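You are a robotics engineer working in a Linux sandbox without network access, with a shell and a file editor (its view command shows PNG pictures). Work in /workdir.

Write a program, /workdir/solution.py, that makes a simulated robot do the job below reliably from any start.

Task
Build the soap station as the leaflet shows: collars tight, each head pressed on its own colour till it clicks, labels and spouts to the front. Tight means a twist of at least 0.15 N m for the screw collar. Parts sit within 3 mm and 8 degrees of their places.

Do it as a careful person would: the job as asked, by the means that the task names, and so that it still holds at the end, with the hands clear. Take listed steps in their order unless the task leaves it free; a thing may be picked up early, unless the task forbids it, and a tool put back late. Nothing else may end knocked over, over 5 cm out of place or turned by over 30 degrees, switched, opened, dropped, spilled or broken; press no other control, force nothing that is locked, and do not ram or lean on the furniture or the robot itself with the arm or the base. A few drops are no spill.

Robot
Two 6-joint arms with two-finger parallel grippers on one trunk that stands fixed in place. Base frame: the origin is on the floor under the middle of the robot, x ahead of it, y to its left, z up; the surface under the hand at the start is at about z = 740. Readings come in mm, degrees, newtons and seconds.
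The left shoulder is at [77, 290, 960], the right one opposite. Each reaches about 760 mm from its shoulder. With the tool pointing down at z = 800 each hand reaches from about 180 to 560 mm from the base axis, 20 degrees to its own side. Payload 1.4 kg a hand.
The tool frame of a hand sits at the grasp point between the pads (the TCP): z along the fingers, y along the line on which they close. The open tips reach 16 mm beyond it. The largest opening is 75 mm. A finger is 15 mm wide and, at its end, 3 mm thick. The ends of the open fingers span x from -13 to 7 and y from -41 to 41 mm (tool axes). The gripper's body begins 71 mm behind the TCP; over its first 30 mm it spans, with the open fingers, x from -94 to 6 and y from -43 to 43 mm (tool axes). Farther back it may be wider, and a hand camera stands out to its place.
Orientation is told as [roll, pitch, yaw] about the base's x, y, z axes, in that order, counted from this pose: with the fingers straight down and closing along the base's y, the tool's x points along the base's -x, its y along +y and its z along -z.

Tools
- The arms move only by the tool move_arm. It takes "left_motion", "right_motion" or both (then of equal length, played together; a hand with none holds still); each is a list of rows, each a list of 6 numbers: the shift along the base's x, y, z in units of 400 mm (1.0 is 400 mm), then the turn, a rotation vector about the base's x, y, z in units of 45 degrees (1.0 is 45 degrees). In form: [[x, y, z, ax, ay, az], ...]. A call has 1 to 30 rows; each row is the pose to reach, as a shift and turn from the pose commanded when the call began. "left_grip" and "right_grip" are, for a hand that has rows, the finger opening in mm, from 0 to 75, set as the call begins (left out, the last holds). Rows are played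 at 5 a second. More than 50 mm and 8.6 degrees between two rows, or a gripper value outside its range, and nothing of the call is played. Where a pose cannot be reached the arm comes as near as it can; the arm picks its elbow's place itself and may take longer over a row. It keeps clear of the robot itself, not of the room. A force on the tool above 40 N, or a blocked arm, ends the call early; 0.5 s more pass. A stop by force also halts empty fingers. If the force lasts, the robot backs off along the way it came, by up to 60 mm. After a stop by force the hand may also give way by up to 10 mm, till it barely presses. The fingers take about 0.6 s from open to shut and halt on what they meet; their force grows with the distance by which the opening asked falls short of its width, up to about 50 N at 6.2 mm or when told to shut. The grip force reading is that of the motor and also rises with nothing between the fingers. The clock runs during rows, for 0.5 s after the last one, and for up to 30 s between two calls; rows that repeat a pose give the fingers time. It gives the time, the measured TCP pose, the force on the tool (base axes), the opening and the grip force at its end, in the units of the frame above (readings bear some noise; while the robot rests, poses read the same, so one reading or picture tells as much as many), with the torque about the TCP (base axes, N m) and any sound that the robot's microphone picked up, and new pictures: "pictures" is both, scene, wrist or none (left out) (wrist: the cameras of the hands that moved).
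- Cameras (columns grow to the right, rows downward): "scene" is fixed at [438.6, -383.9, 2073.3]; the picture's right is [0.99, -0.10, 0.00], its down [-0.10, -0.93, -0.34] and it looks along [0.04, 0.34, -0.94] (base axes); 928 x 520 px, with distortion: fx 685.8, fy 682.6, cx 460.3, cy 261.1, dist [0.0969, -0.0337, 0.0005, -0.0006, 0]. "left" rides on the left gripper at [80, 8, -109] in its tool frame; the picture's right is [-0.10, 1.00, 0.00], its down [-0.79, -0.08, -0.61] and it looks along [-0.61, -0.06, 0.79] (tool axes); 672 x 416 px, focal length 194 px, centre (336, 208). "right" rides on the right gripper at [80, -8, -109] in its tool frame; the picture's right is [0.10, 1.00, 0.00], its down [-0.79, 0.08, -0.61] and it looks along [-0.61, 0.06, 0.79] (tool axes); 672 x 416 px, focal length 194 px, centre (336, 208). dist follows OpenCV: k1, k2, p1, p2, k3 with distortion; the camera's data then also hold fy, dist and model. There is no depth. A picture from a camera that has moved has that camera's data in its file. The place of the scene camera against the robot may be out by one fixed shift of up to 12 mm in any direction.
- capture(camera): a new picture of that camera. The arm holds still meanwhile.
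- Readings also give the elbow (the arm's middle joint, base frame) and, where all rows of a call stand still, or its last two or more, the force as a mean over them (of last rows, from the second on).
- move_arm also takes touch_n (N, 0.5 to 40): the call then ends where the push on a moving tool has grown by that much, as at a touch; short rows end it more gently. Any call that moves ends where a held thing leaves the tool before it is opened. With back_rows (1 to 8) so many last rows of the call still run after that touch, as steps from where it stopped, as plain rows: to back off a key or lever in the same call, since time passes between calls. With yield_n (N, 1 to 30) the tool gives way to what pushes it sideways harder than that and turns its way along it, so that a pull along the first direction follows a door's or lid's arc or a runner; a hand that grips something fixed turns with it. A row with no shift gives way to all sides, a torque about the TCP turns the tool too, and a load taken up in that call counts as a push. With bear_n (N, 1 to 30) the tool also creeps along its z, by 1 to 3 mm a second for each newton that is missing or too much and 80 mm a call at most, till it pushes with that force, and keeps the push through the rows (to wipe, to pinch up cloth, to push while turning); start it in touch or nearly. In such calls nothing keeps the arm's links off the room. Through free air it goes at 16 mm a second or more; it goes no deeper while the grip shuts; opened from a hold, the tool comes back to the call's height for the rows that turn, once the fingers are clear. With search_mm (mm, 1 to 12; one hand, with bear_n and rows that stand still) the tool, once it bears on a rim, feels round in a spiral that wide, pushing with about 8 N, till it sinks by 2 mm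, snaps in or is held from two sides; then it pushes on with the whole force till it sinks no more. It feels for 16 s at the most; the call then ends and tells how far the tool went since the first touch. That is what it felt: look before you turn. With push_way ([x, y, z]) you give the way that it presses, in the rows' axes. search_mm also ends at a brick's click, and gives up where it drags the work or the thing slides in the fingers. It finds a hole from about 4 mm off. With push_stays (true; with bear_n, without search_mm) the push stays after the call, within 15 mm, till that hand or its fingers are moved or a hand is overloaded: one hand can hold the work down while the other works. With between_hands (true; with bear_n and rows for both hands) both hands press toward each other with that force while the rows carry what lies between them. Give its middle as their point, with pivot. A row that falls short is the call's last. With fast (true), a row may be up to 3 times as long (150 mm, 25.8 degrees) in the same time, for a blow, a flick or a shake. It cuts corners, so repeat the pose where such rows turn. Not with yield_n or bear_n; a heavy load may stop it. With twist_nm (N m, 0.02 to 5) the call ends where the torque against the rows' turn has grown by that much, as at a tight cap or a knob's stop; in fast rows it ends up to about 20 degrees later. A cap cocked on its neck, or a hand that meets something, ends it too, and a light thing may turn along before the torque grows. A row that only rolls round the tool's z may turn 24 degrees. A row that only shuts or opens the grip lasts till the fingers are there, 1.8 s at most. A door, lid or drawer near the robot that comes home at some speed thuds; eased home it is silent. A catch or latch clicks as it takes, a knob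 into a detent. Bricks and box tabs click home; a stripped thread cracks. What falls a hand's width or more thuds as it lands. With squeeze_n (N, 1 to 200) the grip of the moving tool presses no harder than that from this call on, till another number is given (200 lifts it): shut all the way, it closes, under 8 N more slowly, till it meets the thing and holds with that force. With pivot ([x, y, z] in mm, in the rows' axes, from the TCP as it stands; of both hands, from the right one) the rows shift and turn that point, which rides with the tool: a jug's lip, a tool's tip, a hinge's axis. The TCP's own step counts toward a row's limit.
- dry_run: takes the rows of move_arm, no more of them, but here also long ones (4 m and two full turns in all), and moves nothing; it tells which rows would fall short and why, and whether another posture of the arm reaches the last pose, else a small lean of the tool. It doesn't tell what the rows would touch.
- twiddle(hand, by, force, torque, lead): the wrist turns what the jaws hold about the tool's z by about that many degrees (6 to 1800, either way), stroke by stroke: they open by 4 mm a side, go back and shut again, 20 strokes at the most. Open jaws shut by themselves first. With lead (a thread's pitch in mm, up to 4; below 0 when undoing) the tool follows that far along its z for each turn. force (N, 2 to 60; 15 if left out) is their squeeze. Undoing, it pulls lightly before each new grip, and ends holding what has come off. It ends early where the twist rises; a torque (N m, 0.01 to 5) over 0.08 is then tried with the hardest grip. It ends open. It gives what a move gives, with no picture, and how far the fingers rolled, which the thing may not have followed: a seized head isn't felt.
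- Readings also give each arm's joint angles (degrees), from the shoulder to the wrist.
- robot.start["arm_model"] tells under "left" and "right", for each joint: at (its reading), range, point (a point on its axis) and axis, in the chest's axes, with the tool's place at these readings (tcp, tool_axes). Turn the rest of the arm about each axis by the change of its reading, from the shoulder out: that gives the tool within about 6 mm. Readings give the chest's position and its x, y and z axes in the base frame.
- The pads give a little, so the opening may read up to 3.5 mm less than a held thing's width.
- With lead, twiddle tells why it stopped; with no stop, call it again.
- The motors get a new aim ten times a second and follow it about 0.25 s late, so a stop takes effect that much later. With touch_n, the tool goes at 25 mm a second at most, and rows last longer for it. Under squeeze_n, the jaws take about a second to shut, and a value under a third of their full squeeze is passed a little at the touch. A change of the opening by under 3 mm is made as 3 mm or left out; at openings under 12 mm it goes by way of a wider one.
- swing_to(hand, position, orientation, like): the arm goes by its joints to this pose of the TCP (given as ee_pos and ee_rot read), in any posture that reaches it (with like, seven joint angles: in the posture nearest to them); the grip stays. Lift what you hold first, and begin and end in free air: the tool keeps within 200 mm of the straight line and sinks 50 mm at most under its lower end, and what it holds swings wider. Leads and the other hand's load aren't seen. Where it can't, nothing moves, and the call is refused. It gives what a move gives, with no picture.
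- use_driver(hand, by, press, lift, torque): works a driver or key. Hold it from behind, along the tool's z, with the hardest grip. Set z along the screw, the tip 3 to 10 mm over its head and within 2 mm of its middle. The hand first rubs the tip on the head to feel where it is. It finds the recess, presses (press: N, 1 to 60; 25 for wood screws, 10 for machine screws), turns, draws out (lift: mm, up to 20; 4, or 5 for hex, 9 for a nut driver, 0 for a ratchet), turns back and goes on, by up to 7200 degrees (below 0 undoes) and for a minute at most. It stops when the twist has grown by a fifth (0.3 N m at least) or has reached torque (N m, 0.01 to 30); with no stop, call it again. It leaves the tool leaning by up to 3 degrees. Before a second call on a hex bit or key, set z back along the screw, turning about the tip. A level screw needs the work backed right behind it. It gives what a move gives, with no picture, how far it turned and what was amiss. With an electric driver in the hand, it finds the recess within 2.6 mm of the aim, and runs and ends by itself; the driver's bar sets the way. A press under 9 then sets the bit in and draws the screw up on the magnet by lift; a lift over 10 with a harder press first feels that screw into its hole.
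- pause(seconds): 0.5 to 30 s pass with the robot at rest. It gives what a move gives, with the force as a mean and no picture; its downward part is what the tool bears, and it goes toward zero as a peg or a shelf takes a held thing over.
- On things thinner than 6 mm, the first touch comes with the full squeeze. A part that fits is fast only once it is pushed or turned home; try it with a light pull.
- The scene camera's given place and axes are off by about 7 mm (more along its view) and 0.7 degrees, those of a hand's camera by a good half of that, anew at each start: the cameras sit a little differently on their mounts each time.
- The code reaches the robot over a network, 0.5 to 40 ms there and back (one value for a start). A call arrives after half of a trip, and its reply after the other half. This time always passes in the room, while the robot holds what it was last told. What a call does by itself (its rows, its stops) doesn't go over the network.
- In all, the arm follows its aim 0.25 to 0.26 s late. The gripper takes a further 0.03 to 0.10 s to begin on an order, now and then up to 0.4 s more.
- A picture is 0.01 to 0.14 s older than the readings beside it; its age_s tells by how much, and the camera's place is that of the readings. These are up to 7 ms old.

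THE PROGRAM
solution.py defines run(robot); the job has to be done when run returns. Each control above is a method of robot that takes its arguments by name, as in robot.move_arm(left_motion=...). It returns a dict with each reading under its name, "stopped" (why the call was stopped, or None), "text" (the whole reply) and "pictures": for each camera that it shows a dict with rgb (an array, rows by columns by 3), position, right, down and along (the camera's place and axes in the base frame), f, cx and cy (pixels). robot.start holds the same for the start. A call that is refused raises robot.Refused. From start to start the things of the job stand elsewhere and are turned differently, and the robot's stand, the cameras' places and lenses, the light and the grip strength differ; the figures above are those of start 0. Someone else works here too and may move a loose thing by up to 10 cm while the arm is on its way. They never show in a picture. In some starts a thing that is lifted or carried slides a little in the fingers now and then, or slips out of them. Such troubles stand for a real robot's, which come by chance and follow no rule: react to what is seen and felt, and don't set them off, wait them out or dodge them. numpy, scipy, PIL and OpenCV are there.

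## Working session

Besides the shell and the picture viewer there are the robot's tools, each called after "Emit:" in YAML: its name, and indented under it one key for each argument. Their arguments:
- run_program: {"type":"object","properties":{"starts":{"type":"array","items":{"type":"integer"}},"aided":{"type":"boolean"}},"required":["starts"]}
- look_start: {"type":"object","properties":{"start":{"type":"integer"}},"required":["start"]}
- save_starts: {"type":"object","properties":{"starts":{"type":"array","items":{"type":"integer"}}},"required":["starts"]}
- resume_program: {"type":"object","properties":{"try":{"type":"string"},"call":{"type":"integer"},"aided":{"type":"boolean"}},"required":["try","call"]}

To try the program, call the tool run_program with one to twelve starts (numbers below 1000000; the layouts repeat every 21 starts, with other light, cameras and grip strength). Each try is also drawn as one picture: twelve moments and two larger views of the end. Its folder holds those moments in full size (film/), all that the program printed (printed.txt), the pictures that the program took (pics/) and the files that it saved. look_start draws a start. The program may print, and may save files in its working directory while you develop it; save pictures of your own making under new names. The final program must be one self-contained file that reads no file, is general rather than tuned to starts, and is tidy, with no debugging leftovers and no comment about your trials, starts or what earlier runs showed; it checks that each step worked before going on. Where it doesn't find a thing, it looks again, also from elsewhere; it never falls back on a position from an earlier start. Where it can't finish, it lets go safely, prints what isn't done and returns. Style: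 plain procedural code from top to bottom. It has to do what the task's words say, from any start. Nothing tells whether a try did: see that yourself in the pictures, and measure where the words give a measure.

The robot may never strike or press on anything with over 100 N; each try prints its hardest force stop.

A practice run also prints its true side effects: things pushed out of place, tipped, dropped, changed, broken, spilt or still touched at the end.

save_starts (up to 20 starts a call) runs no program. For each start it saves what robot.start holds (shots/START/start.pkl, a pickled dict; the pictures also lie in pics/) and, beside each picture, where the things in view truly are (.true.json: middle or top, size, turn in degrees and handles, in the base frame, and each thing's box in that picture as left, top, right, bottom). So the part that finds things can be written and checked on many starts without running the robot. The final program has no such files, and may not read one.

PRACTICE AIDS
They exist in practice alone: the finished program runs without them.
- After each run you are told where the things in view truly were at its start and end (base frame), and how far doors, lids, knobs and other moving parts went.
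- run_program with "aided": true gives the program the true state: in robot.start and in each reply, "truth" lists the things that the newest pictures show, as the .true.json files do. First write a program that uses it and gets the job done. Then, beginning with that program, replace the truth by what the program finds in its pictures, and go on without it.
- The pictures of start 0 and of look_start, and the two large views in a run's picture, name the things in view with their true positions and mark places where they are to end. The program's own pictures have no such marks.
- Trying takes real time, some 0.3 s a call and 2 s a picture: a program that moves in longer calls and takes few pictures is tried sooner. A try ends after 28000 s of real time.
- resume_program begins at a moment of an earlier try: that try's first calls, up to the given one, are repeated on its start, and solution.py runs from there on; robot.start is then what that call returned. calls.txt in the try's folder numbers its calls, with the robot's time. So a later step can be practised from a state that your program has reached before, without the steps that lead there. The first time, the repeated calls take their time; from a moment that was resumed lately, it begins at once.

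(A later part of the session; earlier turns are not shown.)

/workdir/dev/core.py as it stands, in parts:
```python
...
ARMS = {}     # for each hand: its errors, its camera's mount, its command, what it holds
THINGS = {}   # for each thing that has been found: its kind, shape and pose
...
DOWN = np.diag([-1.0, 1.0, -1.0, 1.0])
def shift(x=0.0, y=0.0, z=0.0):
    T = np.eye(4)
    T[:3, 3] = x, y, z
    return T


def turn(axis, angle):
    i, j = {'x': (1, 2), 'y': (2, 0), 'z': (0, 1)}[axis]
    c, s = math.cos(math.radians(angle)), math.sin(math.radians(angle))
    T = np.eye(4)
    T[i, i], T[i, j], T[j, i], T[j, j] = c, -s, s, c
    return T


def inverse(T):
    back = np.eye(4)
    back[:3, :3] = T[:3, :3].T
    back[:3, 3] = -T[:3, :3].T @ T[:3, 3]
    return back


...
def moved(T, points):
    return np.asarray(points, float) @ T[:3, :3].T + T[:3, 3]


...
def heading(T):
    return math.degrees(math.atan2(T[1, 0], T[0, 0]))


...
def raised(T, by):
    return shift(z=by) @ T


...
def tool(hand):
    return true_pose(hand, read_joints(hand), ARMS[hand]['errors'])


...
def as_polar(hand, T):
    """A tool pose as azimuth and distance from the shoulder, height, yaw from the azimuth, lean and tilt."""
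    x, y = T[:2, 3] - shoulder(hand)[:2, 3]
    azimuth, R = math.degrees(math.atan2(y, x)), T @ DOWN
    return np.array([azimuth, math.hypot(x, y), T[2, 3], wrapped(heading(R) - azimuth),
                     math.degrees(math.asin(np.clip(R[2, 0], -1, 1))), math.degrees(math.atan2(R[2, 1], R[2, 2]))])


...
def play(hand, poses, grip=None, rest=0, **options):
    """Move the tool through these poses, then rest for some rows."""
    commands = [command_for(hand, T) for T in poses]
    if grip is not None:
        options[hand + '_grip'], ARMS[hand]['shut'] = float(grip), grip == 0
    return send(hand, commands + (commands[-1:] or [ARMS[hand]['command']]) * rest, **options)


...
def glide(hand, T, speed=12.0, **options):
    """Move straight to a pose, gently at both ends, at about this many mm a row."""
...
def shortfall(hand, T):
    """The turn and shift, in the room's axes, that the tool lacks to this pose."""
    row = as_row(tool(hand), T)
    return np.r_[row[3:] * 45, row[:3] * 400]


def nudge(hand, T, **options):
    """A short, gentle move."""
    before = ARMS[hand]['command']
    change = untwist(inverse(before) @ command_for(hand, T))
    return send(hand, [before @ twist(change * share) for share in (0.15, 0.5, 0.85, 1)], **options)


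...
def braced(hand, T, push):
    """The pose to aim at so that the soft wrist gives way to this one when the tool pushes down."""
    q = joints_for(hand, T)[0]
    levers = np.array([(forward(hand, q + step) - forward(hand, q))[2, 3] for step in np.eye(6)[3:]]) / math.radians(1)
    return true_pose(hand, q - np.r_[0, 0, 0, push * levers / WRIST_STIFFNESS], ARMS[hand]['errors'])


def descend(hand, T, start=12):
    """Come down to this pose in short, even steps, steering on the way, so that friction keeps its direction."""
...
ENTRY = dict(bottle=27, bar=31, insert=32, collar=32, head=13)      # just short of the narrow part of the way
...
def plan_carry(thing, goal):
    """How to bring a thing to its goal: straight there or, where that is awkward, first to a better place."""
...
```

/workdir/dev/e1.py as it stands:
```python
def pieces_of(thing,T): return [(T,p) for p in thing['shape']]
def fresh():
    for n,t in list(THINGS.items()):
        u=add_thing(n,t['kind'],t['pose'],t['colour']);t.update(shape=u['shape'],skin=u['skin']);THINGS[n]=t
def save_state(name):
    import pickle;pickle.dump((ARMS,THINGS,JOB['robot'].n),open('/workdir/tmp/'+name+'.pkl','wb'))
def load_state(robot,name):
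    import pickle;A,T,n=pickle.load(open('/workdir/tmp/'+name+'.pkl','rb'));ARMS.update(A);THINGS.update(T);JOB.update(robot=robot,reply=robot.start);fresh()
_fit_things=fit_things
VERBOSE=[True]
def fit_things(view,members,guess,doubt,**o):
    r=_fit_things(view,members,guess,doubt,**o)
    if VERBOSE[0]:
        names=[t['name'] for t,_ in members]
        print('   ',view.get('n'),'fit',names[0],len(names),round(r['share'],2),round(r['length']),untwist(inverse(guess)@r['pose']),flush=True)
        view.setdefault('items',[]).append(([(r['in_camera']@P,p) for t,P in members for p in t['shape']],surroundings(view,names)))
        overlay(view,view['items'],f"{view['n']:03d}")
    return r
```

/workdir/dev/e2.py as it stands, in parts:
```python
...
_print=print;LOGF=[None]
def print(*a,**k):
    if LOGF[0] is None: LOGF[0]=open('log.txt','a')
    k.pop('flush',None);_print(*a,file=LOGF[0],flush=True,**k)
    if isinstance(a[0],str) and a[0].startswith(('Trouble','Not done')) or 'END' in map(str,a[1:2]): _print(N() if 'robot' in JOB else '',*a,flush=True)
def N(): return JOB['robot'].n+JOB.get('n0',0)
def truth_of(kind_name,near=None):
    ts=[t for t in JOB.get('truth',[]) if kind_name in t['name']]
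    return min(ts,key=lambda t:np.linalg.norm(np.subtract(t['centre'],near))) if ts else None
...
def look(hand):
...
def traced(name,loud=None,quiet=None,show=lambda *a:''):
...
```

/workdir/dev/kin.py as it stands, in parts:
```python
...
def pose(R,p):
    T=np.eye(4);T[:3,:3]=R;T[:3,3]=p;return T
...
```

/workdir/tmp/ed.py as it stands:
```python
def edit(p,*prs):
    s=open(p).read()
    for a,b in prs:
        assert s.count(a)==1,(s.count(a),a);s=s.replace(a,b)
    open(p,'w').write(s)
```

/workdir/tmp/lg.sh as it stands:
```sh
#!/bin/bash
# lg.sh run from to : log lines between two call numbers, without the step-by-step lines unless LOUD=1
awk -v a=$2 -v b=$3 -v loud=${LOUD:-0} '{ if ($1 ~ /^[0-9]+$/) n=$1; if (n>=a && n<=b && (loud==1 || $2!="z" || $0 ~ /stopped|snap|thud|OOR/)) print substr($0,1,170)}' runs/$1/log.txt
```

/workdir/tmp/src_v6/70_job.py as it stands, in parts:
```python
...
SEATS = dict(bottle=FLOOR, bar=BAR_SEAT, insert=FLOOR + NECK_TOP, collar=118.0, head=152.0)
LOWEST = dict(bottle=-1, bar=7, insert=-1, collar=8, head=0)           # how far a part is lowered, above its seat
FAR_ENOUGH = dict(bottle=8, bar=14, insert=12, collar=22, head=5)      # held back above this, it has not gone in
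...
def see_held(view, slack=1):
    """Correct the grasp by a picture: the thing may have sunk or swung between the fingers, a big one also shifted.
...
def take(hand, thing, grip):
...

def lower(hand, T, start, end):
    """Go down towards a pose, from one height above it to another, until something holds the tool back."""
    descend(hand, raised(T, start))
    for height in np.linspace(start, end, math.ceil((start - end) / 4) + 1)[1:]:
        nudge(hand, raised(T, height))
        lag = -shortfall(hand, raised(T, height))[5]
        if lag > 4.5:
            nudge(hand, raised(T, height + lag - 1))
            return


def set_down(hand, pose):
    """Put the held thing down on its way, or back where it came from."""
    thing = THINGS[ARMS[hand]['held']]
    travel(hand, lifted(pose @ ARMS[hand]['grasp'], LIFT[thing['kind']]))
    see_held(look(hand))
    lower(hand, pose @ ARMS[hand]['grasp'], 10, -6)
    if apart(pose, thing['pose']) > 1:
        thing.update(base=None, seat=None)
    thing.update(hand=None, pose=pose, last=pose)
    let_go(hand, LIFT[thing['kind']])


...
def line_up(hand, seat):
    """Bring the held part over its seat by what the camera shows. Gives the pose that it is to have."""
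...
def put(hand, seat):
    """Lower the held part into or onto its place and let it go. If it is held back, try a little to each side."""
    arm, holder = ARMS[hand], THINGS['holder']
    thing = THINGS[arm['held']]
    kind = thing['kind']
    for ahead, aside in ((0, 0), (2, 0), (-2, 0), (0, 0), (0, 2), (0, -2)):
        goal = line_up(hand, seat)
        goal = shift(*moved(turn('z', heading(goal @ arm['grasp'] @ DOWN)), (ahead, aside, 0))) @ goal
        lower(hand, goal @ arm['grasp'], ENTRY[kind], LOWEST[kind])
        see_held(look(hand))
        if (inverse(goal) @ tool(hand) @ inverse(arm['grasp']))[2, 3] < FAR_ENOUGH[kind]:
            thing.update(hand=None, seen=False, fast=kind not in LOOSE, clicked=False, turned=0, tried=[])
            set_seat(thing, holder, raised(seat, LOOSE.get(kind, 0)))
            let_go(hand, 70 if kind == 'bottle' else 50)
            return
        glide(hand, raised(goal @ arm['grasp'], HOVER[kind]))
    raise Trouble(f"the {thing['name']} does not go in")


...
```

View /workdir/tmp/a.png

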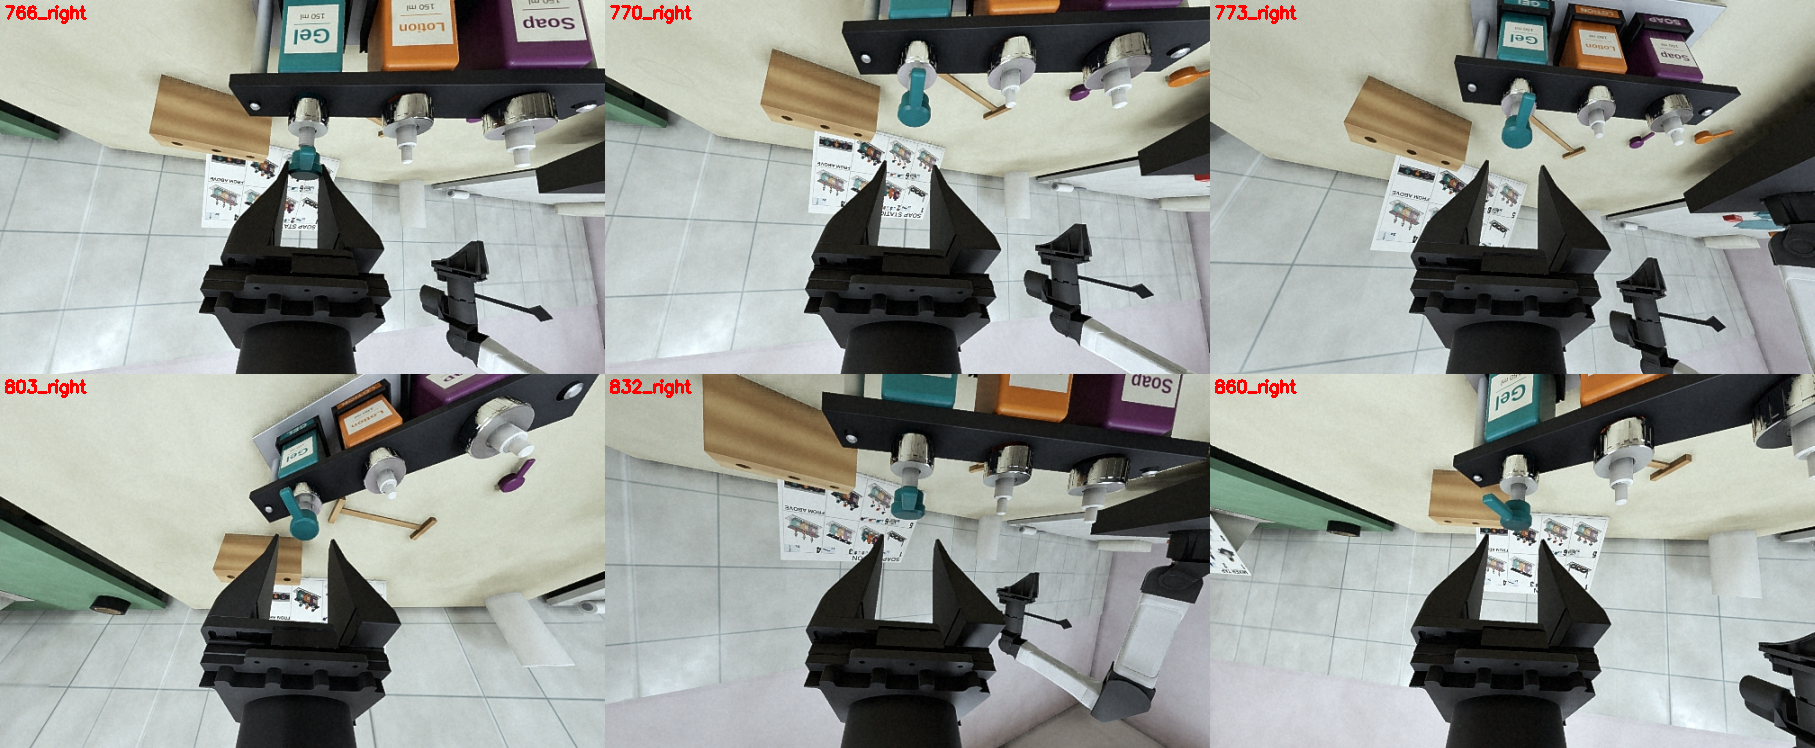

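```bash
cd /workdir; cat > solution.py <<'E'
import numpy as np
def run(robot):
    a=np.radians(63.7);ax=np.array([-np.sin(a),np.cos(a),0])
    for k in range(8):
        r=robot.move_arm(right_motion=[[0,0,0,*(ax*1.5/45*s)] for s in (0.3,0.7,1)])
        c=robot.capture(camera='right')
        t=[t for t in c['truth'] if 'head' in t['name'] and t['centre'][2]>800]
        print(k,r.get('heard'),r['stopped'],r['right_ee_pos'],r['right_ee_rot'],r['right_contact_force'],[(x['centre'],x['tilt'],x['yaw']) for x in t])
        if r.get('heard'): break
E
for f in runs/03[1-7]*/log.txt; do echo -n "$(basename $(dirname $f)): "; awk '/TRUE pump head/{t=$NF} / push_down/{p=1;printf "tilt %s ",t} p&&/snap/{for(i=1;i<=NF;i++) if($i=="F") printf "Fz %s | ",$(i+3); p=0}' $f; echo; done | cut -c1-150
```

```text
031_start107: tilt 1 Fz 24.7] | tilt 3 Fz 24.1] | tilt 1 Fz 31.7] | 
031_start108: tilt 0 Fz 26.1] | tilt 1 Fz 24.6] | tilt 1 Fz 25.8] | 
031_start112: tilt 1 Fz 29.5] | tilt 1 Fz 28.9] | tilt 0 Fz 32.6] | 
031_start119: tilt 1 Fz 26.2] | tilt 1 Fz 27.1] | tilt 0 Fz 34.9] | 
032_start106: tilt 0 Fz 30.5] | tilt 1 Fz 30.2] | tilt 0 Fz 32.6] | 
032_start111: tilt 1 Fz 32.2] | tilt 1 Fz 38.0] | tilt 1 Fz 35.3] | 
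032_start113: tilt 0 Fz 30.6] | tilt 1 Fz 24.8] | tilt 1 Fz 29.9] | 
032_start116: 
032_start117: 
032_start118: tilt 1 Fz 25.9] | tilt 1 Fz 31.8] | tilt 1 Fz 24.9] | 
033_start135: tilt 1 Fz 27.7] | tilt 0 Fz 31.2] | tilt 0 Fz 28.4] | 
033_start137: tilt 1 Fz 24.7] | tilt 1 Fz 23.2] | tilt 1 Fz 30.1] | 
033_start138: tilt 1 Fz 26.0] | tilt 1 Fz 29.0] | tilt 1 Fz 29.0] | 
033_start141: tilt 1 Fz 32.3] | tilt 0 Fz 30.5] | tilt 1 Fz 23.3] | 
033_start142: tilt 1 Fz 32.4] | tilt 0 Fz 35.1] | tilt 0 Fz 28.5] | 
033_start143: 
033_start145: tilt 4 Fz 24.3] | tilt 0 Fz 30.8] | tilt 0 Fz 32.3] | 
033_start146: tilt 1 Fz 32.3] | tilt 0 Fz 29.8] | tilt 0 Fz 26.0] | 
036_start143: 
037_start147: tilt 2 Fz 26.2] | tilt 1 Fz 27.3] | tilt 1 Fz 24.8] | 
037_start153: tilt 1 Fz 31.7] | tilt 1 Fz 26.8] | tilt 1 Fz 29.9] | 
037_start154: tilt 1 Fz 29.1] | tilt 1 Fz 27.2] | tilt 0 Fz 29.9] | 
037_start161: tilt 2 Fz 33.3] | tilt 0 Fz 33.3] | tilt 1 Fz 33.3] | 
037_start164: tilt 1 Fz 27.7] | tilt 0 Fz 28.1] | tilt 1 Fz 30.9] | 
037_start166: tilt 1 Fz 33.3] | tilt 1 Fz 29.8] | tilt 1 Fz 28.2] | 
```

Emit:
resume_program:
  try: "runs/038_start210"
  call: 740
  aided: true

```text
start 210: the program ran to its end; ended at 1155 s after 4 calls; force stops 0; side effects: station gel head is still touched; picture: runs/042_start210/film.png
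truly, at the start (base frame, mm): soap station holder middle [449.0, -71.0, 799.0], turned -24.0 degrees; locking bar middle [515.0, 106.0, 757.0], turned -63.0 degrees; soap bottle middle [257.0, 40.0, 799.0], turned 91.0 degrees; pump insert middle [710.0, 16.0, 808.0], turned -53.0 degrees; lotion bottle middle [513.0, 379.0, 799.0], turned 16.0 degrees; pump insert middle [746.0, -32.0, 808.0], turned -53.0 degrees; gel bottle middle [370.0, 293.0, 799.0], turned -35.0 degrees; pump insert middle [782.0, -80.0, 808.0], turned -53.0 degrees; screw collar middle [618.0, -55.0, 749.0], turned -68.0 degrees; pump head middle [327.0, 171.0, 749.0], turned -34.0 degrees; screw collar middle [588.0, -227.0, 749.0], turned -47.0 degrees; pump head middle [197.0, 196.0, 749.0], turned -69.0 degrees; screw collar middle [676.0, -220.0, 749.0], turned 29.0 degrees; pump head middle [181.0, 409.0, 749.0], turned 135.0 degrees; bar rest middle [515.0, 106.0, 746.0], turned -63.0 degrees
truly, at the end (base frame, mm): soap station holder middle [449.0, -71.0, 799.0], turned -24.0 degrees; locking bar middle [449.0, -71.0, 848.0], turned -25.0 degrees; soap bottle middle [380.0, -40.0, 811.0], turned -24.0 degrees; pump insert middle [518.0, -101.0, 838.0], turned -77.0 degrees; lotion bottle middle [449.0, -71.0, 811.0], turned -24.0 degrees; pump insert middle [449.0, -71.0, 838.0], turned -53.0 degrees; gel bottle middle [518.0, -101.0, 811.0], turned -24.0 degrees; pump insert middle [380.0, -40.0, 838.0], turned 120.0 degrees; screw collar middle [380.0, -40.0, 867.0], turned 80.0 degrees; pump head middle [327.0, 171.0, 749.0], turned -34.0 degrees; screw collar middle [518.0, -101.0, 867.0], turned -64.0 degrees; pump head middle [197.0, 196.0, 749.0], turned -69.0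 degrees; screw collar middle [449.0, -71.0, 867.0], turned 24.0 degrees; pump head middle [512.0, -114.0, 900.0], turned -26.0 degrees; bar rest middle [515.0, 106.0, 746.0], turned -63.0 degrees; pump holder middle [746.0, -32.0, 790.0], turned -53.0 degrees
0 None None [511.1, -103.7, 902.2] [0.4, -30.6, 63.7] [-7.6, -3.0, 34.3] [([512.0, -114.0, 900.0], 6, -26.0)]
1 snap None [511.2, -103.5, 902.0] [0.3, -29.2, 63.7] [-8.1, -3.1, 34.0] [([512.0, -114.0, 900.0], 5, -26.0)]
```

```bash
cd /workdir; cd runs/039_start210/im; python /workdir/dev/m.py /workdir/tmp/a.png 3 0.9 608_right.png 615_right.png 619_right.png 622_right.png 626_right.png 648_right.png
```

```text
(no output)
```

View /workdir/tmp/a.png

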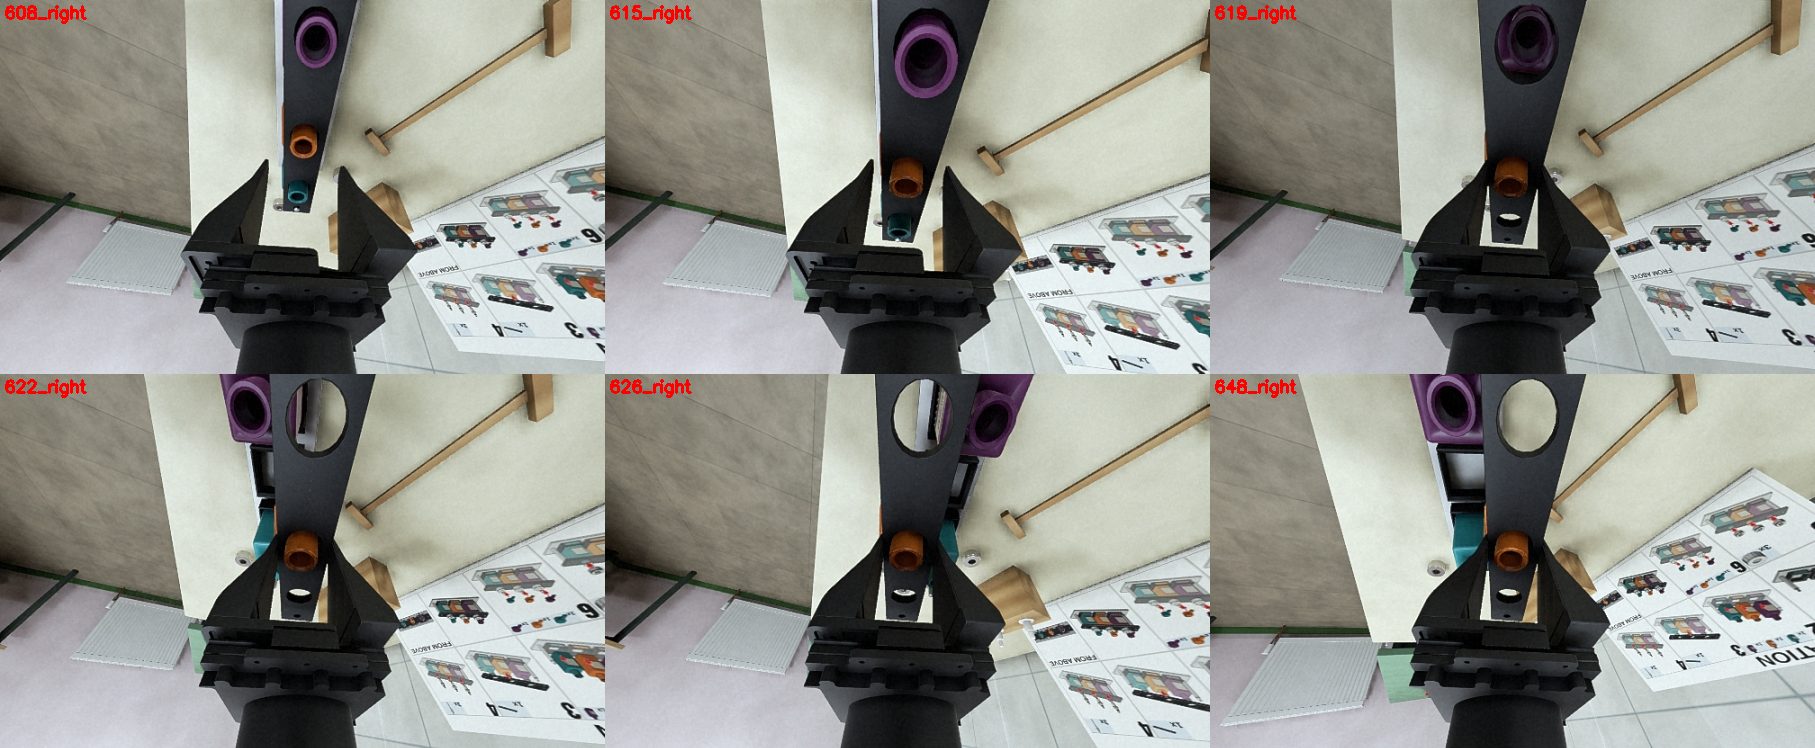

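```bash
cd /workdir; cat > tmp/e.py <<'E'
exec(open('tmp/ed.py').read())
edit('src/70_job.py',
('''def set_down(hand, pose):''','''def stir(hand, T):
    """Bear lightly on what holds the part back and feel for the way in, in widening circles, down to a pose."""
    radius, level = 2.0, tool(hand)[2, 3]
    for half in range(20):
        height = max(-1, tool(hand)[2, 3] - T[2, 3] - 5)
        play(hand, [shift(*T[:3, 3]) @ shift(radius * math.cos(a), radius * math.sin(a), height)
                    @ turn('z', radius / 5 * math.sin(2.5 * a)) @ shift(*-T[:3, 3]) @ T
                    for a in math.pi * (half + np.arange(1, 7) / 6)])
        radius += 0.6
        if tool(hand)[2, 3] < level - 3:
            T, radius, level = shift(*-shortfall(hand, T)[3:5]) @ T, 2.0, tool(hand)[2, 3]
        if radius > 8 or (radius > 3.5 and tool(hand)[2, 3] < T[2, 3] + 1.5):
            break
    nudge(hand, raised(T, tool(hand)[2, 3] - T[2, 3] - 1))


def set_down(hand, pose):'''),
('''        lower(hand, goal @ arm['grasp'], ENTRY[kind], LOWEST[kind])
''','''        lower(hand, goal @ arm['grasp'], ENTRY[kind], LOWEST[kind])
        if kind == 'bar':
            stir(hand, raised(goal @ arm['grasp'], LOWEST[kind]))
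'''))
E
python tmp/e.py; cat > dev/x.py <<'E'
traced('stir',loud=True)
def EXPERIMENT(robot):
    holder=THINGS['holder'];seat=shift(0,0,SEATS['bar']);thing=THINGS['bar']
    plan=plan_carry(thing,holder['pose']@seat);hand=plan['hand'];take(hand,thing,plan['grip'])
    seat=inverse(holder['pose'])@plan['goal'];arm=ARMS[hand]
    for dx,dy,da in [(0,0,0),(0,0,0),(2,0,0),(-2,0,0),(0,2,0),(0,-2,0),(0,0,1),(0,0,-1),(2,2,.5),(-3,-2,-.5),(-4,0,0),(0,3.5,0)]:
        goal=line_up(hand,seat)@shift(dx,dy)@turn('z',da)
        lower(hand,goal@arm['grasp'],ENTRY['bar'],LOWEST['bar'])
        look(hand);a=truth_of('locking bar',(0,0,0));n=N()
        stir(hand,raised(goal@arm['grasp'],LOWEST['bar']))
        g=arm['grasp'];see_held(look(hand));b=truth_of('locking bar',(0,0,0));h=truth_of('station holder',(0,0,0))
        _print('TRY',(dx,dy,da),'before',a['foot_top_z'][0]-740,a['tilt'],'after',b['foot_top_z'][0]-740,b['tilt'],'calls',N()-n-3,'est',round((inverse(goal)@tool(hand)@inverse(arm['grasp']))[2,3],1),round((inverse(goal)@tool(hand)@inverse(g))[2,3],1),'holder',h['centre'][:2],h['yaw'],flush=True)
        glide(hand,raised(tool(hand),35),6)
E
python build.py dev/aid.py dev/e1.py dev/e2.py dev/x.py; echo '{"try":"runs/039_start210","call":179}' > tmp/resume.json
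```

```text
(no output)
```

Emit:
resume_program:
  try: "runs/039_start210"
  call: 179
  aided: true

```text
start 210: the program ran to its end; ended at 918 s after 477 calls; force stops 0; side effects: station bar is still touched; picture: runs/043_start210/film.png
truly, at the start (base frame, mm): soap station holder middle [449.0, -71.0, 799.0], turned -24.0 degrees; locking bar middle [515.0, 106.0, 757.0], turned -63.0 degrees; soap bottle middle [257.0, 40.0, 799.0], turned 91.0 degrees; pump insert middle [710.0, 16.0, 808.0], turned -53.0 degrees; lotion bottle middle [513.0, 379.0, 799.0], turned 16.0 degrees; pump insert middle [746.0, -32.0, 808.0], turned -53.0 degrees; gel bottle middle [370.0, 293.0, 799.0], turned -35.0 degrees; pump insert middle [782.0, -80.0, 808.0], turned -53.0 degrees; screw collar middle [618.0, -55.0, 749.0], turned -68.0 degrees; pump head middle [327.0, 171.0, 749.0], turned -34.0 degrees; screw collar middle [588.0, -227.0, 749.0], turned -47.0 degrees; pump head middle [197.0, 196.0, 749.0], turned -69.0 degrees; screw collar middle [676.0, -220.0, 749.0], turned 29.0 degrees; pump head middle [181.0, 409.0, 749.0], turned 135.0 degrees; bar rest middle [515.0, 106.0, 746.0], turned -63.0 degrees
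truly, at the end (base frame, mm): soap station holder middle [449.0, -71.0, 799.0], turned -24.0 degrees; locking bar middle [446.0, -77.0, 904.0], turned -25.0 degrees; soap bottle middle [381.0, -39.0, 811.0], turned -24.0 degrees; pump insert middle [710.0, 16.0, 808.0], turned -53.0 degrees; lotion bottle middle [448.0, -73.0, 812.0], turned -24.0 degrees; pump insert middle [746.0, -32.0, 808.0], turned -53.0 degrees; gel bottle middle [516.0, -104.0, 812.0], turned -24.0 degrees; pump insert middle [782.0, -80.0, 808.0], turned -53.0 degrees; screw collar middle [618.0, -55.0, 749.0], turned -68.0 degrees; pump head middle [327.0, 171.0, 749.0], turned -34.0 degrees; screw collar middle [588.0, -227.0, 749.0], turned -47.0 degrees; pump head middle [197.0, 196.0, 749.0], turned -69.0 degrees; screw collar middle [676.0, -220.0, 749.0], turned 29.0 degrees; pump head middle [181.0, 409.0, 749.0], turned 135.0 degrees; bar rest middle [515.0, 106.0, 746.0], turned -63.0 degrees; pump holder middle [746.0, -32.0, 790.0], turned -53.0 degrees
TRY (0, 0, 0) before 110.0 1 after 107.0 1 calls 3 est 6.8 6.8 holder [449.0, -71.0] -24.0
TRY (0, 0, 0) before 108.0 1 after 107.0 0 calls 3 est 5.3 5.6 holder [449.0, -71.0] -24.0
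TRY (2, 0, 0) before 111.0 0 after 107.0 0 calls 4 est 5.7 5.9 holder [449.0, -71.0] -24.0
TRY (-2, 0, 0) before 130.0 0 after 125.0 2 calls 11 est 27.6 27.3 holder [449.0, -71.0] -24.0
TRY (0, 2, 0) before 130.0 0 after 128.0 1 calls 11 est 30.1 29.5 holder [449.0, -71.0] -24.0
TRY (0, -2, 0) before 110.0 0 after 108.0 0 calls 3 est 6.0 6.9 holder [449.0, -71.0] -24.0
TRY (0, 0, 1) before 123.0 2 after 102.0 4 calls 18 est 8.3 7.6 holder [449.0, -71.0] -24.0
TRY (0, 0, -1) before 125.0 1 after 118.0 0 calls 14 est 16.3 16.2 holder [449.0, -71.0] -24.0
TRY (2, 2, 0.5) before 129.0 1 after 117.0 4 calls 20 est 22.5 22.2 holder [449.0, -71.0] -24.0
TRY (-3, -2, -0.5) before 130.0 1 after 128.0 2 calls 11 est 30.3 30.3 holder [449.0, -71.0] -24.0
TRY (-4, 0, 0) before 130.0 0 after 129.0 1 calls 11 est 28.9 28.7 holder [449.0, -71.0] -24.0
TRY (0, 3.5, 0) before 130.0 0 after 125.0 1 calls 11 est 26.1 26.1 holder [449.0, -71.0] -24.0
```

```bash
cd /workdir; grep -n -E "stir|lower" runs/043_start210/log.txt | tr '\n' ' '; echo; LOUD=1 tmp/lg.sh 043_start210 305 340 | grep -v " fit " | cut -c1-130; LOUD=1 tmp/lg.sh 043_start210 465 505 | grep -v " fit " | cut -c1-130
```

```text
26:206 lower  40:220 stir  64:239 lower  78:253 stir  102:272 lower  116:286 stir  141:306 lower  153:318 stir  185:345 lower  197:357 stir  229:384 lower  243:398 stir  267:417 lower  279:429 stir  318:463 lower  330:475 stir  365:505 lower  377:517 stir  438:553 lower  449:564 stir  481:591 lower  492:602 stir  524:629 lower  536:641 stir  
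    305 TRUE locking bar on holder [-3.8 -3.9] foot 134.0 yaw -1 tilt 1
    HELD z 136.8 sunk -0.2
    EST bar [ -2.8  -3.  136. ] -179.6 ERR bar [1.  0.9 0.4] lean 29
306 lower 
      307 z 161.3 lag [-0.8 -0.8  0. ] yaw 19 F [-5.7, 5.4, -1.9] Mz 0.04 op 41.5   
      308 z 157.5 lag [-2.8  1.6 -0.8] yaw 19 F [-0.8, 1.3, -0.2] Mz 0.06 op 41.5   
      309 z 154.3 lag [-1.9 -0.2 -1. ] yaw 19 F [-1.9, 0.6, -1.3] Mz 0.04 op 41.5   
      310 z 152.3 lag [-0.3  0.3 -0. ] yaw 19 F [-3.7, 2.7, -1.0] Mz 0.02 op 41.5   
      311 z 146.5 lag [-0.5 -0.3 -2.8] yaw 19 F [3.3, -4.3, -0.3] Mz 0.03 op 41.5   
      312 z 145.1 lag [-0.3 -0.2 -1.2] yaw 19 F [2.4, -3.5, 0.1] Mz 0.01 op 41.5   
      313 z 143.3 lag [ 0.8 -0.8  1. ] yaw 19 F [3.9, -6.1, 4.1] Mz 0.03 op 41.5   
      314 z 142.5 lag [ 0.7 -1.2  4.2] yaw 19 F [-1.2, 1.2, 4.9] Mz 0.06 op 41.5   
      315 z 141.7 lag [ 1.1 -0.9  7.4] yaw 19 F [2.0, -2.6, 11.6] Mz 0.05 op 41.5   
      316 z 142.9 lag [ 1.3 -2.2  2.2] yaw 19 F [-4.5, 4.4, -1.2] Mz -0.01 op 41.5   
    318 TRUE locking bar on holder [ 4.  -1.5] foot 130.0 yaw -1 tilt 0
318 stir 
      319 z 142.4 lag [ 2.6 -2.8  4.5] yaw 19 F [-5.3, 4.4, 1.5] Mz -0.06 op 41.5   
      320 z 142.8 lag [ 3.2 -3.1  5.3] yaw 19 F [1.4, -3.7, 8.6] Mz 0.03 op 41.5   
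      321 z 142.5 lag [ 4.  -3.   4.8] yaw 18 F [0.0, 0.8, 3.5] Mz 0.05 op 41.5   
      322 z 142.3 lag [ 1.9 -2.9  4.7] yaw 19 F [1.6, -4.2, 6.9] Mz 0.02 op 41.5   
      323 z 142.7 lag [ 5.  -3.4  5.4] yaw 19 F [4.2, -3.2, 7.1] Mz -0.07 op 41.5   
      324 z 142.6 lag [ 0.2 -3.8  4.9] yaw 19 F [3.6, -6.7, 6.1] Mz 0.05 op 41.5   
      325 z 142.5 lag [ 5.3 -3.2  4.9] yaw 18 F [0.9, 0.0, 2.7] Mz -0.01 op 41.5   
      326 z 142.6 lag [ 2.2 -5.2  5.1] yaw 18 F [2.1, -5.6, 6.1] Mz 0.01 op 41.5   
      327 z 142.5 lag [ 4.8 -1.7  4.8] yaw 20 F [-1.1, 3.7, 2.0] Mz -0.06 op 41.5   
      328 z 142.6 lag [ 1.2 -4.7  5.1] yaw 19 F [3.4, -6.3, 6.4] Mz 0.07 op 41.5   
      329 z 142.1 lag [ 6.7 -3.3  4.5] yaw 18 F [-4.5, 5.9, 0.3] Mz -0.01 op 41.5   
      330 z 142.6 lag [ 2.2 -0.9  1.5] yaw 18 F [-4.4, 4.9, -1.2] Mz -0.02 op 41.5   
    332 TRUE locking bar on holder [ 3.6 -0.6] foot 125.0 yaw -1 tilt 2
    HELD z 130.5 sunk -0.3
333 line_up [-43.6 534.4 854.   19.2  31.3   0.1]
    336 TRUE locking bar on holder [-4.1 38.7] foot 133.0 yaw 0 tilt 2
    HELD z 139.1 sunk -0.0
    EST bar [ -3.4  38.2 139.3] 179.9 ERR bar [ 0.8 -0.6  1.8] lean 30
    340 TRUE locking bar on holder [ -2.2 -39.3] foot 139.0 yaw 0 tilt 1
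    HELD z 142.6 sunk 0.1
    EST bar [ -1.  -38.8 142.2] -180.0 ERR bar [1.2 0.6 0.7] lean 31
      465 z 154.3 lag [-2.2  0.4 -2.2] yaw 19 F [0.2, 0.3, -1.8] Mz 0.06 op 41.5   
      466 z 151.7 lag [-2.1  1.2 -1.8] yaw 18 F [0.5, -1.2, -0.3] Mz 0.02 op 41.5   
      467 z 149.5 lag [-2.   0.3 -1. ] yaw 18 F [-3.4, 3.4, -1.6] Mz 0.02 op 41.5   
      468 z 147.1 lag [-0.6 -0.4 -0.4] yaw 18 F [-3.1, 3.6, -0.5] Mz 0.02 op 41.5   
      469 z 145.4 lag [ 0.8 -0.3  0.9] yaw 18 F [0.2, -0.4, 1.0] Mz 0.01 op 41.5   
      470 z 141.3 lag [ 1.4 -1.   0.7] yaw 18 F [1.4, -1.2, 0.8] Mz 0.01 op 41.5   
      471 z 140.1 lag [ 2.3 -1.9  3.5] yaw 18 F [-1.3, 1.1, 2.9] Mz 0.01 op 41.5   
      472 z 139.3 lag [ 5.3 -3.4  6.8] yaw 18 F [1.0, -1.7, 4.4] Mz -0.01 op 41.5   
      473 z 140.2 lag [ 4.6 -3.1  1.9] yaw 18 F [-2.3, 1.2, -0.7] Mz 0.02 op 41.5   
    475 TRUE locking bar on holder [ 4.  -1.5] foot 125.0 yaw -2 tilt 1
475 stir 
      476 z 139.4 lag [ 4.6 -4.   4.2] yaw 18 F [-4.1, 5.4, -0.6] Mz -0.1 op 41.5   
      477 z 135.3 lag [ 2.9 -1.   0.9] yaw 18 F [1.3, -2.2, -0.3] Mz 0.05 op 41.5   
      478 z 130.5 lag [ 1.4 -1.3  0.2] yaw 18 F [2.6, -2.2, 2.0] Mz -0.04 op 41.5   
      479 z 129.1 lag [ 1.6 -0.2  3.6] yaw 18 F [0.9, -2.4, 7.3] Mz 0.05 op 41.5   
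      480 z 129.3 lag [ 4.6 -3.1  5.2] yaw 18 F [-1.7, 3.6, 2.9] Mz -0.14 op 41.5   
      481 z 129.3 lag [ 2.5 -2.2  5. ] yaw 18 F [-3.0, -0.6, 6.0] Mz 0.0 op 41.5   
      482 z 129.5 lag [ 6.4 -3.6  5.1] yaw 18 F [-5.7, 6.3, 0.2] Mz 0.02 op 41.5   
      483 z 129.4 lag [ 1.4 -2.1  4.9] yaw 18 F [-2.2, -1.2, 5.8] Mz 0.02 op 41.5   
      484 z 129.1 lag [ 6.2 -5.   4.7] yaw 19 F [-3.5, 4.6, -0.6] Mz -0.04 op 41.5   
      485 z 128.9 lag [-0.1 -3.1  4.8] yaw 19 F [-7.5, 5.2, 3.7] Mz 0.14 op 41.5   
      486 z 129.3 lag [ 7.2 -4.1  5.4] yaw 18 F [4.3, -2.8, 3.0] Mz 0.03 op 41.5   
      487 z 128.9 lag [-0.5 -3.   4.6] yaw 18 F [-8.8, 5.2, 4.1] Mz 0.03 op 41.5   
      488 z 129.0 lag [ 6.3 -4.3  5.1] yaw 20 F [-4.9, 6.1, 0.2] Mz -0.09 op 41.5   
      489 z 128.7 lag [-2.5 -4.   4.7] yaw 18 F [-4.3, -2.4, 8.9] Mz 0.07 op 41.5   
      490 z 129.8 lag [ 2.8 -4.2  2.1] yaw 19 F [5.6, -6.7, 1.7] Mz 0.01 op 41.5   
    492 TRUE locking bar on holder [ 8.8 -2.6] foot 118.0 yaw -2 tilt 0
    HELD z 118.8 sunk -0.1
493 line_up [-43.6 534.  852.9  19.3  38.8  -0.2]
    496 TRUE locking bar on holder [-4.1 38.7] foot 135.0 yaw 0 tilt 2
    HELD z 139.9 sunk -0.2
    EST bar [ -4.5  38.8 140. ] -179.8 ERR bar [-0.3  0.1  0.4] lean 38
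    500 TRUE locking bar on holder [ -1.8 -40.2] foot 140.0 yaw -1 tilt 1
    HELD z 143.0 sunk -0.1
    EST bar [ -0.5 -39.4 143.1] 179.9 ERR bar [1.4 0.8 1.6] lean 39
    504 TRUE locking bar on holder [-4.7 -4.3] foot 132.0 yaw -1 tilt 1
    HELD z 134.7 sunk 0.1
    EST bar [ -3.7  -3.6 134.6] -179.9 ERR bar [1.  0.6 0. ] lean 39
505 lower 
```

```bash
cd /workdir; for f in runs/03[1-7]*/log.txt; do echo -n "$(basename $(dirname $f)): "; awk '/take .* bar w42/{b=1} /take .* insert/{b=0} b&&/ line_up/{l=$0; gsub(/[][]/," ",l); n=split(l,a," "); lean=a[n-1]} b&&/ lower/{p=1} p&&/TRUE locking/{s=$0; sub(/.*holder /,"",s); gsub(/ +/," ",s); sub(/foot /,"",s); sub(/yaw /,"y",s); sub(/tilt /,"t",s); printf "%s | ",s; p=0} END{printf " lean %s",lean}' $f; echo; done | cut -c1-230; LOUD=1 tmp/lg.sh 043_start210 430 452 | cut -c1-130 | tail -12
```

```text
031_start107: [41. -1.1] 130.0 y179 t0 | [ 0.9 -1.1] 109.0 y-180 t1 |  lean 14.7
031_start108: [-33.2 -1.3] 130.0 y179 t0 | [0. 0.] 108.0 y-180 t1 |  lean 14.7
031_start112: [-34.6 5.5] 130.0 y-2 t0 | [0. 0.] 107.0 y0 t0 |  lean 14.9
031_start119: [37. -2.] 130.0 y-180 t0 | [1. 0.] 108.0 y-180 t1 |  lean 29.6
032_start106: [-0.9 -1.1] 110.0 y0 t3 | [-2. -0.1] 123.0 y0 t3 | [0. 0.] 108.0 y0 t2 |  lean -18.6
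032_start111: [ 24.8 150.1] 12.0 y-14 t0 | [-39.8 0.3] 130.0 y1 t0 | [10.7 12. ] 129.0 y0 t3 | [-39.8 0.3] 130.0 y1 t0 | [5.7 2.9] 130.0 y0 t2 | [8.3 5.4] 130.0 y0 t1 | [-0.8 1.2] 112.0 y0 t1 |  lean 0.1
032_start113: [41.4 0.5] 130.0 y0 t0 | [1. 0.2] 107.0 y0 t1 |  lean 14.7
032_start116:  lean 
032_start117:  lean 
032_start118: [0. 0.] 108.0 y-1 t1 |  lean 29.8
033_start135: [0. 0.] 108.0 y0 t0 |  lean 14.8
033_start137: [-1.1 0.8] 128.0 y0 t1 | [-2.1 0.7] 130.0 y0 t0 | [1. 0.2] 109.0 y0 t1 |  lean -17.1
033_start138: [0. 0.] 109.0 y0 t0 |  lean -30.3
033_start141: [37. 1.6] 130.0 y-1 t0 | [36. 1.6] 130.0 y0 t0 | [34. 1.6] 130.0 y0 t0 | [0. 0.] 110.0 y-1 t0 |  lean 29.8
033_start142: [ -7.2 125.8] 12.0 y10 t0 | [-0. 0.] 109.0 y0 t3 |  lean -0.3
033_start143: [79. 1.] 125.0 y-1 t5 | [77. 0.] 109.0 y-1 t5 |  lean -30.
033_start145: [0. 0.] 107.0 y0 t1 |  lean 14.9
033_start146: [36.2 0.4] 130.0 y-1 t0 | [34.2 0.2] 130.0 y-1 t0 | [33.2 0.1] 130.0 y-1 t0 | [-0. -0.] 109.0 y0 t3 |  lean -14.6
036_start143:  lean 
037_start147: [-0.9 -0.4] 110.0 y-1 t1 |  lean 29.9
037_start153: [-36.3 2.6] 130.0 y0 t0 | [-1.6 -2.7] 129.0 y0 t1 | [1.2 0.8] 108.0 y0 t1 |  lean 14.8
037_start154: [-35.6 5.6] 130.0 y0 t0 | [0. 0.] 108.0 y0 t0 |  lean 14.6
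037_start161: [36. -5.] 130.0 y-180 t0 | [ 0. -1.] 111.0 y-180 t1 |  lean -0.4
037_start164: [-1. 0.] 106.0 y0 t0 |  lean -30.1
037_start166: [0.8 0.6] 107.0 y0 t1 |  lean 14.5
      441 z 135.6 lag [-4.5  1.   4.5] yaw 19 F [-3.7, -1.1, 9.1] Mz -0.02 op 41.5   
      442 z 133.5 lag [ 3.2 -3.4  3. ] yaw 23 F [-1.8, 4.2, -1.0] Mz -0.09 op 41.5   
      443 z 126.8 lag [-6.5  1.1 -1.7] yaw 20 F [-1.8, -3.0, 3.0] Mz -0.04 op 41.5   
      444 z 121.8 lag [0.4 0.5 0. ] yaw 20 F [-0.1, -1.2, 0.2] Mz -0.11 op 41.5   
      445 z 121.9 lag [-1.1  1.   1.4] yaw 20 F [-4.9, 4.4, 0.0] Mz -0.08 op 41.5   
      446 z 121.1 lag [ 1.8 -0.6  0.6] yaw 20 F [1.9, -1.6, -0.3] Mz -0.24 op 41.5   
      447 z 122.0 lag [-2.   0.8  1.5] yaw 20 F [-4.6, 1.3, 3.3] Mz -0.02 op 41.5   
      448 z 122.3 lag [0.4 0.2 1.3] yaw 20 F [3.3, -4.3, 2.6] Mz -0.17 op 41.5   
    450 TRUE locking bar on holder [0. 0.] foot 102.0 yaw 0 tilt 4
    450 fit bar 1 0.66 104 [-3.2 -3.4 -0.1 -1.3 -0.1  0.7]
    HELD z 111.0 sunk -0.7
451 line_up [-43.6 532.2 852.9  21.7  37.6  -3.9]
```

```bash
cd /workdir; cat > tmp/e.py <<'E'
exec(open('tmp/ed.py').read())
s=open('src/70_job.py').read()
a=s.index('def stir(');b=s.index('def set_down(')
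s=s[:a]+'''def wiggle(hand, T):
    """Sway the tool while it bears lightly, for as long as that brings it down towards a pose."""
    before, level = math.inf, -shortfall(hand, T)[5]
    while level < before - 2:
        low = braced(hand, raised(T, max(0, level - 5)), 3)
        play(hand, [shift(*low[:3, 3]) @ shift(6 * math.cos(a), 6 * math.sin(a)) @ turn('z', 2 * math.sin(1.5 * a))
                    @ shift(*-low[:3, 3]) @ low for a in np.linspace(0, 4 * math.pi, 25)] + [low])
        before, level = level, -shortfall(hand, T)[5]
    nudge(hand, raised(T, level - 1))


def work_in(hand, T):
    """The bar's holes have little play. While it is held back, lift it a little and come down again nearby."""
    for ahead, aside in ((-1.5, 0), (0, 1.5), (0, -1.5), (1.5, 0), (-2, 2), (-2, -2), (2, 2), (2, -2), (None, None)):
        if -shortfall(hand, T)[5] < 21:
            wiggle(hand, T)
        level = -shortfall(hand, T)[5]
        if level < 11 or ahead is None:
            break
        lower(hand, beside(T, ahead, aside), level + 3, LOWEST['bar'], 6)


def beside(T, ahead, aside):
    """A tool pose shifted level, ahead and aside as the fingers point."""
    return shift(*moved(turn('z', heading(T @ DOWN)), (ahead, aside, 0))) @ T


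'''+s[b:]
open('src/70_job.py','w').write(s)
edit('src/70_job.py',
("stir(hand, raised(goal @ arm['grasp'], LOWEST[kind]))","work_in(hand, goal @ arm['grasp'])"),
('def lower(hand, T, start, end):','def lower(hand, T, start, end, run_up=12):'),
('    descend(hand, raised(T, start))\n','    descend(hand, raised(T, start), run_up)\n'),
('LOWEST = dict(bottle=-1, bar=7,','LOWEST = dict(bottle=-1, bar=3,'))
E
python tmp/e.py; cat > dev/x.py <<'E'
traced('wiggle',loud=True)
_lw=lower;_wg=wiggle;SEQ=[]
def lower(hand,T,*a):
    _lw(hand,T,*a);SEQ.append(f'L{-shortfall(hand,T)[5]:.0f}')
def wiggle(hand,T):
    _wg(hand,T);SEQ.append(f'w{-shortfall(hand,T)[5]:.0f}')
def EXPERIMENT(robot):
    holder=THINGS['holder'];seat=shift(0,0,SEATS['bar']);thing=THINGS['bar']
    plan=plan_carry(thing,holder['pose']@seat);hand=plan['hand'];take(hand,thing,plan['grip'])
    seat=inverse(holder['pose'])@plan['goal'];arm=ARMS[hand]
    for dx,dy,da in [(0,0,0),(-1,1,0),(-2,0,0),(0,2,0),(0,0,1),(0,0,-1),(2,2,.5),(3,-2,-.5),(4,0,0),(0,-3.5,0)]:
        goal=line_up(hand,seat)@shift(dx,dy)@turn('z',da);SEQ.clear()
        lower(hand,goal@arm['grasp'],ENTRY['bar'],LOWEST['bar'])
        work_in(hand,goal@arm['grasp'])
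        see_held(look(hand));b=truth_of('locking bar',(0,0,0));h=truth_of('station holder',(0,0,0))
        P=inverse(goal)@tool(hand)@inverse(arm['grasp'])
        _print('TRY',(dx,dy,da),' '.join(SEQ),'after',b['foot_top_z'][0]-740,b['tilt'],'est ends',moved(P,[(-122,0,0),(122,0,0)])[:,2],'lean',round(as_polar(hand,tool(hand))[4]),'holder',h['centre'][:2],h['yaw'],flush=True)
        glide(hand,raised(tool(hand),35),6)
E
python build.py dev/aid.py dev/e1.py dev/e2.py dev/x.py
```

```text
(no output)
```

Emit:
resume_program:
  try: "runs/039_start210"
  call: 179
  aided: true

```text
start 210: the program ran to its end; ended at 1027 s after 515 calls; force stops 0; side effects: station bar is still touched; picture: runs/044_start210/film.png
truly, at the start (base frame, mm): soap station holder middle [449.0, -71.0, 799.0], turned -24.0 degrees; locking bar middle [515.0, 106.0, 757.0], turned -63.0 degrees; soap bottle middle [257.0, 40.0, 799.0], turned 91.0 degrees; pump insert middle [710.0, 16.0, 808.0], turned -53.0 degrees; lotion bottle middle [513.0, 379.0, 799.0], turned 16.0 degrees; pump insert middle [746.0, -32.0, 808.0], turned -53.0 degrees; gel bottle middle [370.0, 293.0, 799.0], turned -35.0 degrees; pump insert middle [782.0, -80.0, 808.0], turned -53.0 degrees; screw collar middle [618.0, -55.0, 749.0], turned -68.0 degrees; pump head middle [327.0, 171.0, 749.0], turned -34.0 degrees; screw collar middle [588.0, -227.0, 749.0], turned -47.0 degrees; pump head middle [197.0, 196.0, 749.0], turned -69.0 degrees; screw collar middle [676.0, -220.0, 749.0], turned 29.0 degrees; pump head middle [181.0, 409.0, 749.0], turned 135.0 degrees; bar rest middle [515.0, 106.0, 746.0], turned -63.0 degrees
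truly, at the end (base frame, mm): soap station holder middle [449.0, -71.0, 799.0], turned -24.0 degrees; locking bar middle [454.0, -71.0, 909.0], turned -25.0 degrees; soap bottle middle [381.0, -40.0, 811.0], turned -24.0 degrees; pump insert middle [710.0, 16.0, 808.0], turned -53.0 degrees; lotion bottle middle [449.0, -71.0, 811.0], turned -24.0 degrees; pump insert middle [746.0, -32.0, 808.0], turned -53.0 degrees; gel bottle middle [517.0, -101.0, 811.0], turned -24.0 degrees; pump insert middle [782.0, -80.0, 808.0], turned -53.0 degrees; screw collar middle [618.0, -55.0, 749.0], turned -68.0 degrees; pump head middle [327.0, 171.0, 749.0], turned -34.0 degrees; screw collar middle [588.0, -227.0, 749.0], turned -47.0 degrees; pump head middle [197.0, 196.0, 749.0], turned -69.0 degrees; screw collar middle [676.0, -220.0, 749.0], turned 29.0 degrees; pump head middle [181.0, 409.0, 749.0], turned 135.0 degrees; bar rest middle [515.0, 106.0, 746.0], turned -63.0 degrees; pump holder middle [746.0, -32.0, 790.0], turned -53.0 degrees
TRY (0, 0, 0) L5 w5 after 106.0 0 est ends [3.9 4.8] lean 31 holder [449.0, -71.0] -24.0
TRY (-1, 1, 0) L27 L15 w5 after 108.0 0 est ends [4.  6.2] lean 31 holder [449.0, -71.0] -24.0
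TRY (-2, 0, 0) L24 L15 w5 after 107.0 0 est ends [4.3 5.9] lean 30 holder [449.0, -71.0] -24.0
TRY (0, 2, 0) L26 L26 L5 w5 after 107.0 1 est ends [4.4 5. ] lean 30 holder [449.0, -71.0] -24.0
TRY (0, 0, 1) L9 w6 after 105.0 1 est ends [1.1 9.2] lean 30 holder [449.0, -71.0] -24.0
TRY (0, 0, -1) L16 w17 L18 w6 after 108.0 0 est ends [4.9 6.6] lean 31 holder [449.0, -71.0] -24.0
TRY (2, 2, 0.5) L28 L27 L6 w6 after 106.0 1 est ends [3.1 8. ] lean 32 holder [449.0, -71.0] -24.0
TRY (3, -2, -0.5) L26 L27 L28 L25 L23 L29 L29 L28 L9 w6 after 105.0 1 est ends [2.1 9.7] lean 34 holder [449.0, -71.0] -24.0
TRY (4, 0, 0) L29 L28 L7 w7 after 107.0 1 est ends [6.  8.4] lean 35 holder [449.0, -71.0] -24.0
TRY (0, -3.5, 0) L27 L28 L28 L28 L28 L29 L27 L28 L28 after 128.0 1 est ends [25.5 30.2] lean 37 holder [449.0, -71.0] -24.0
```

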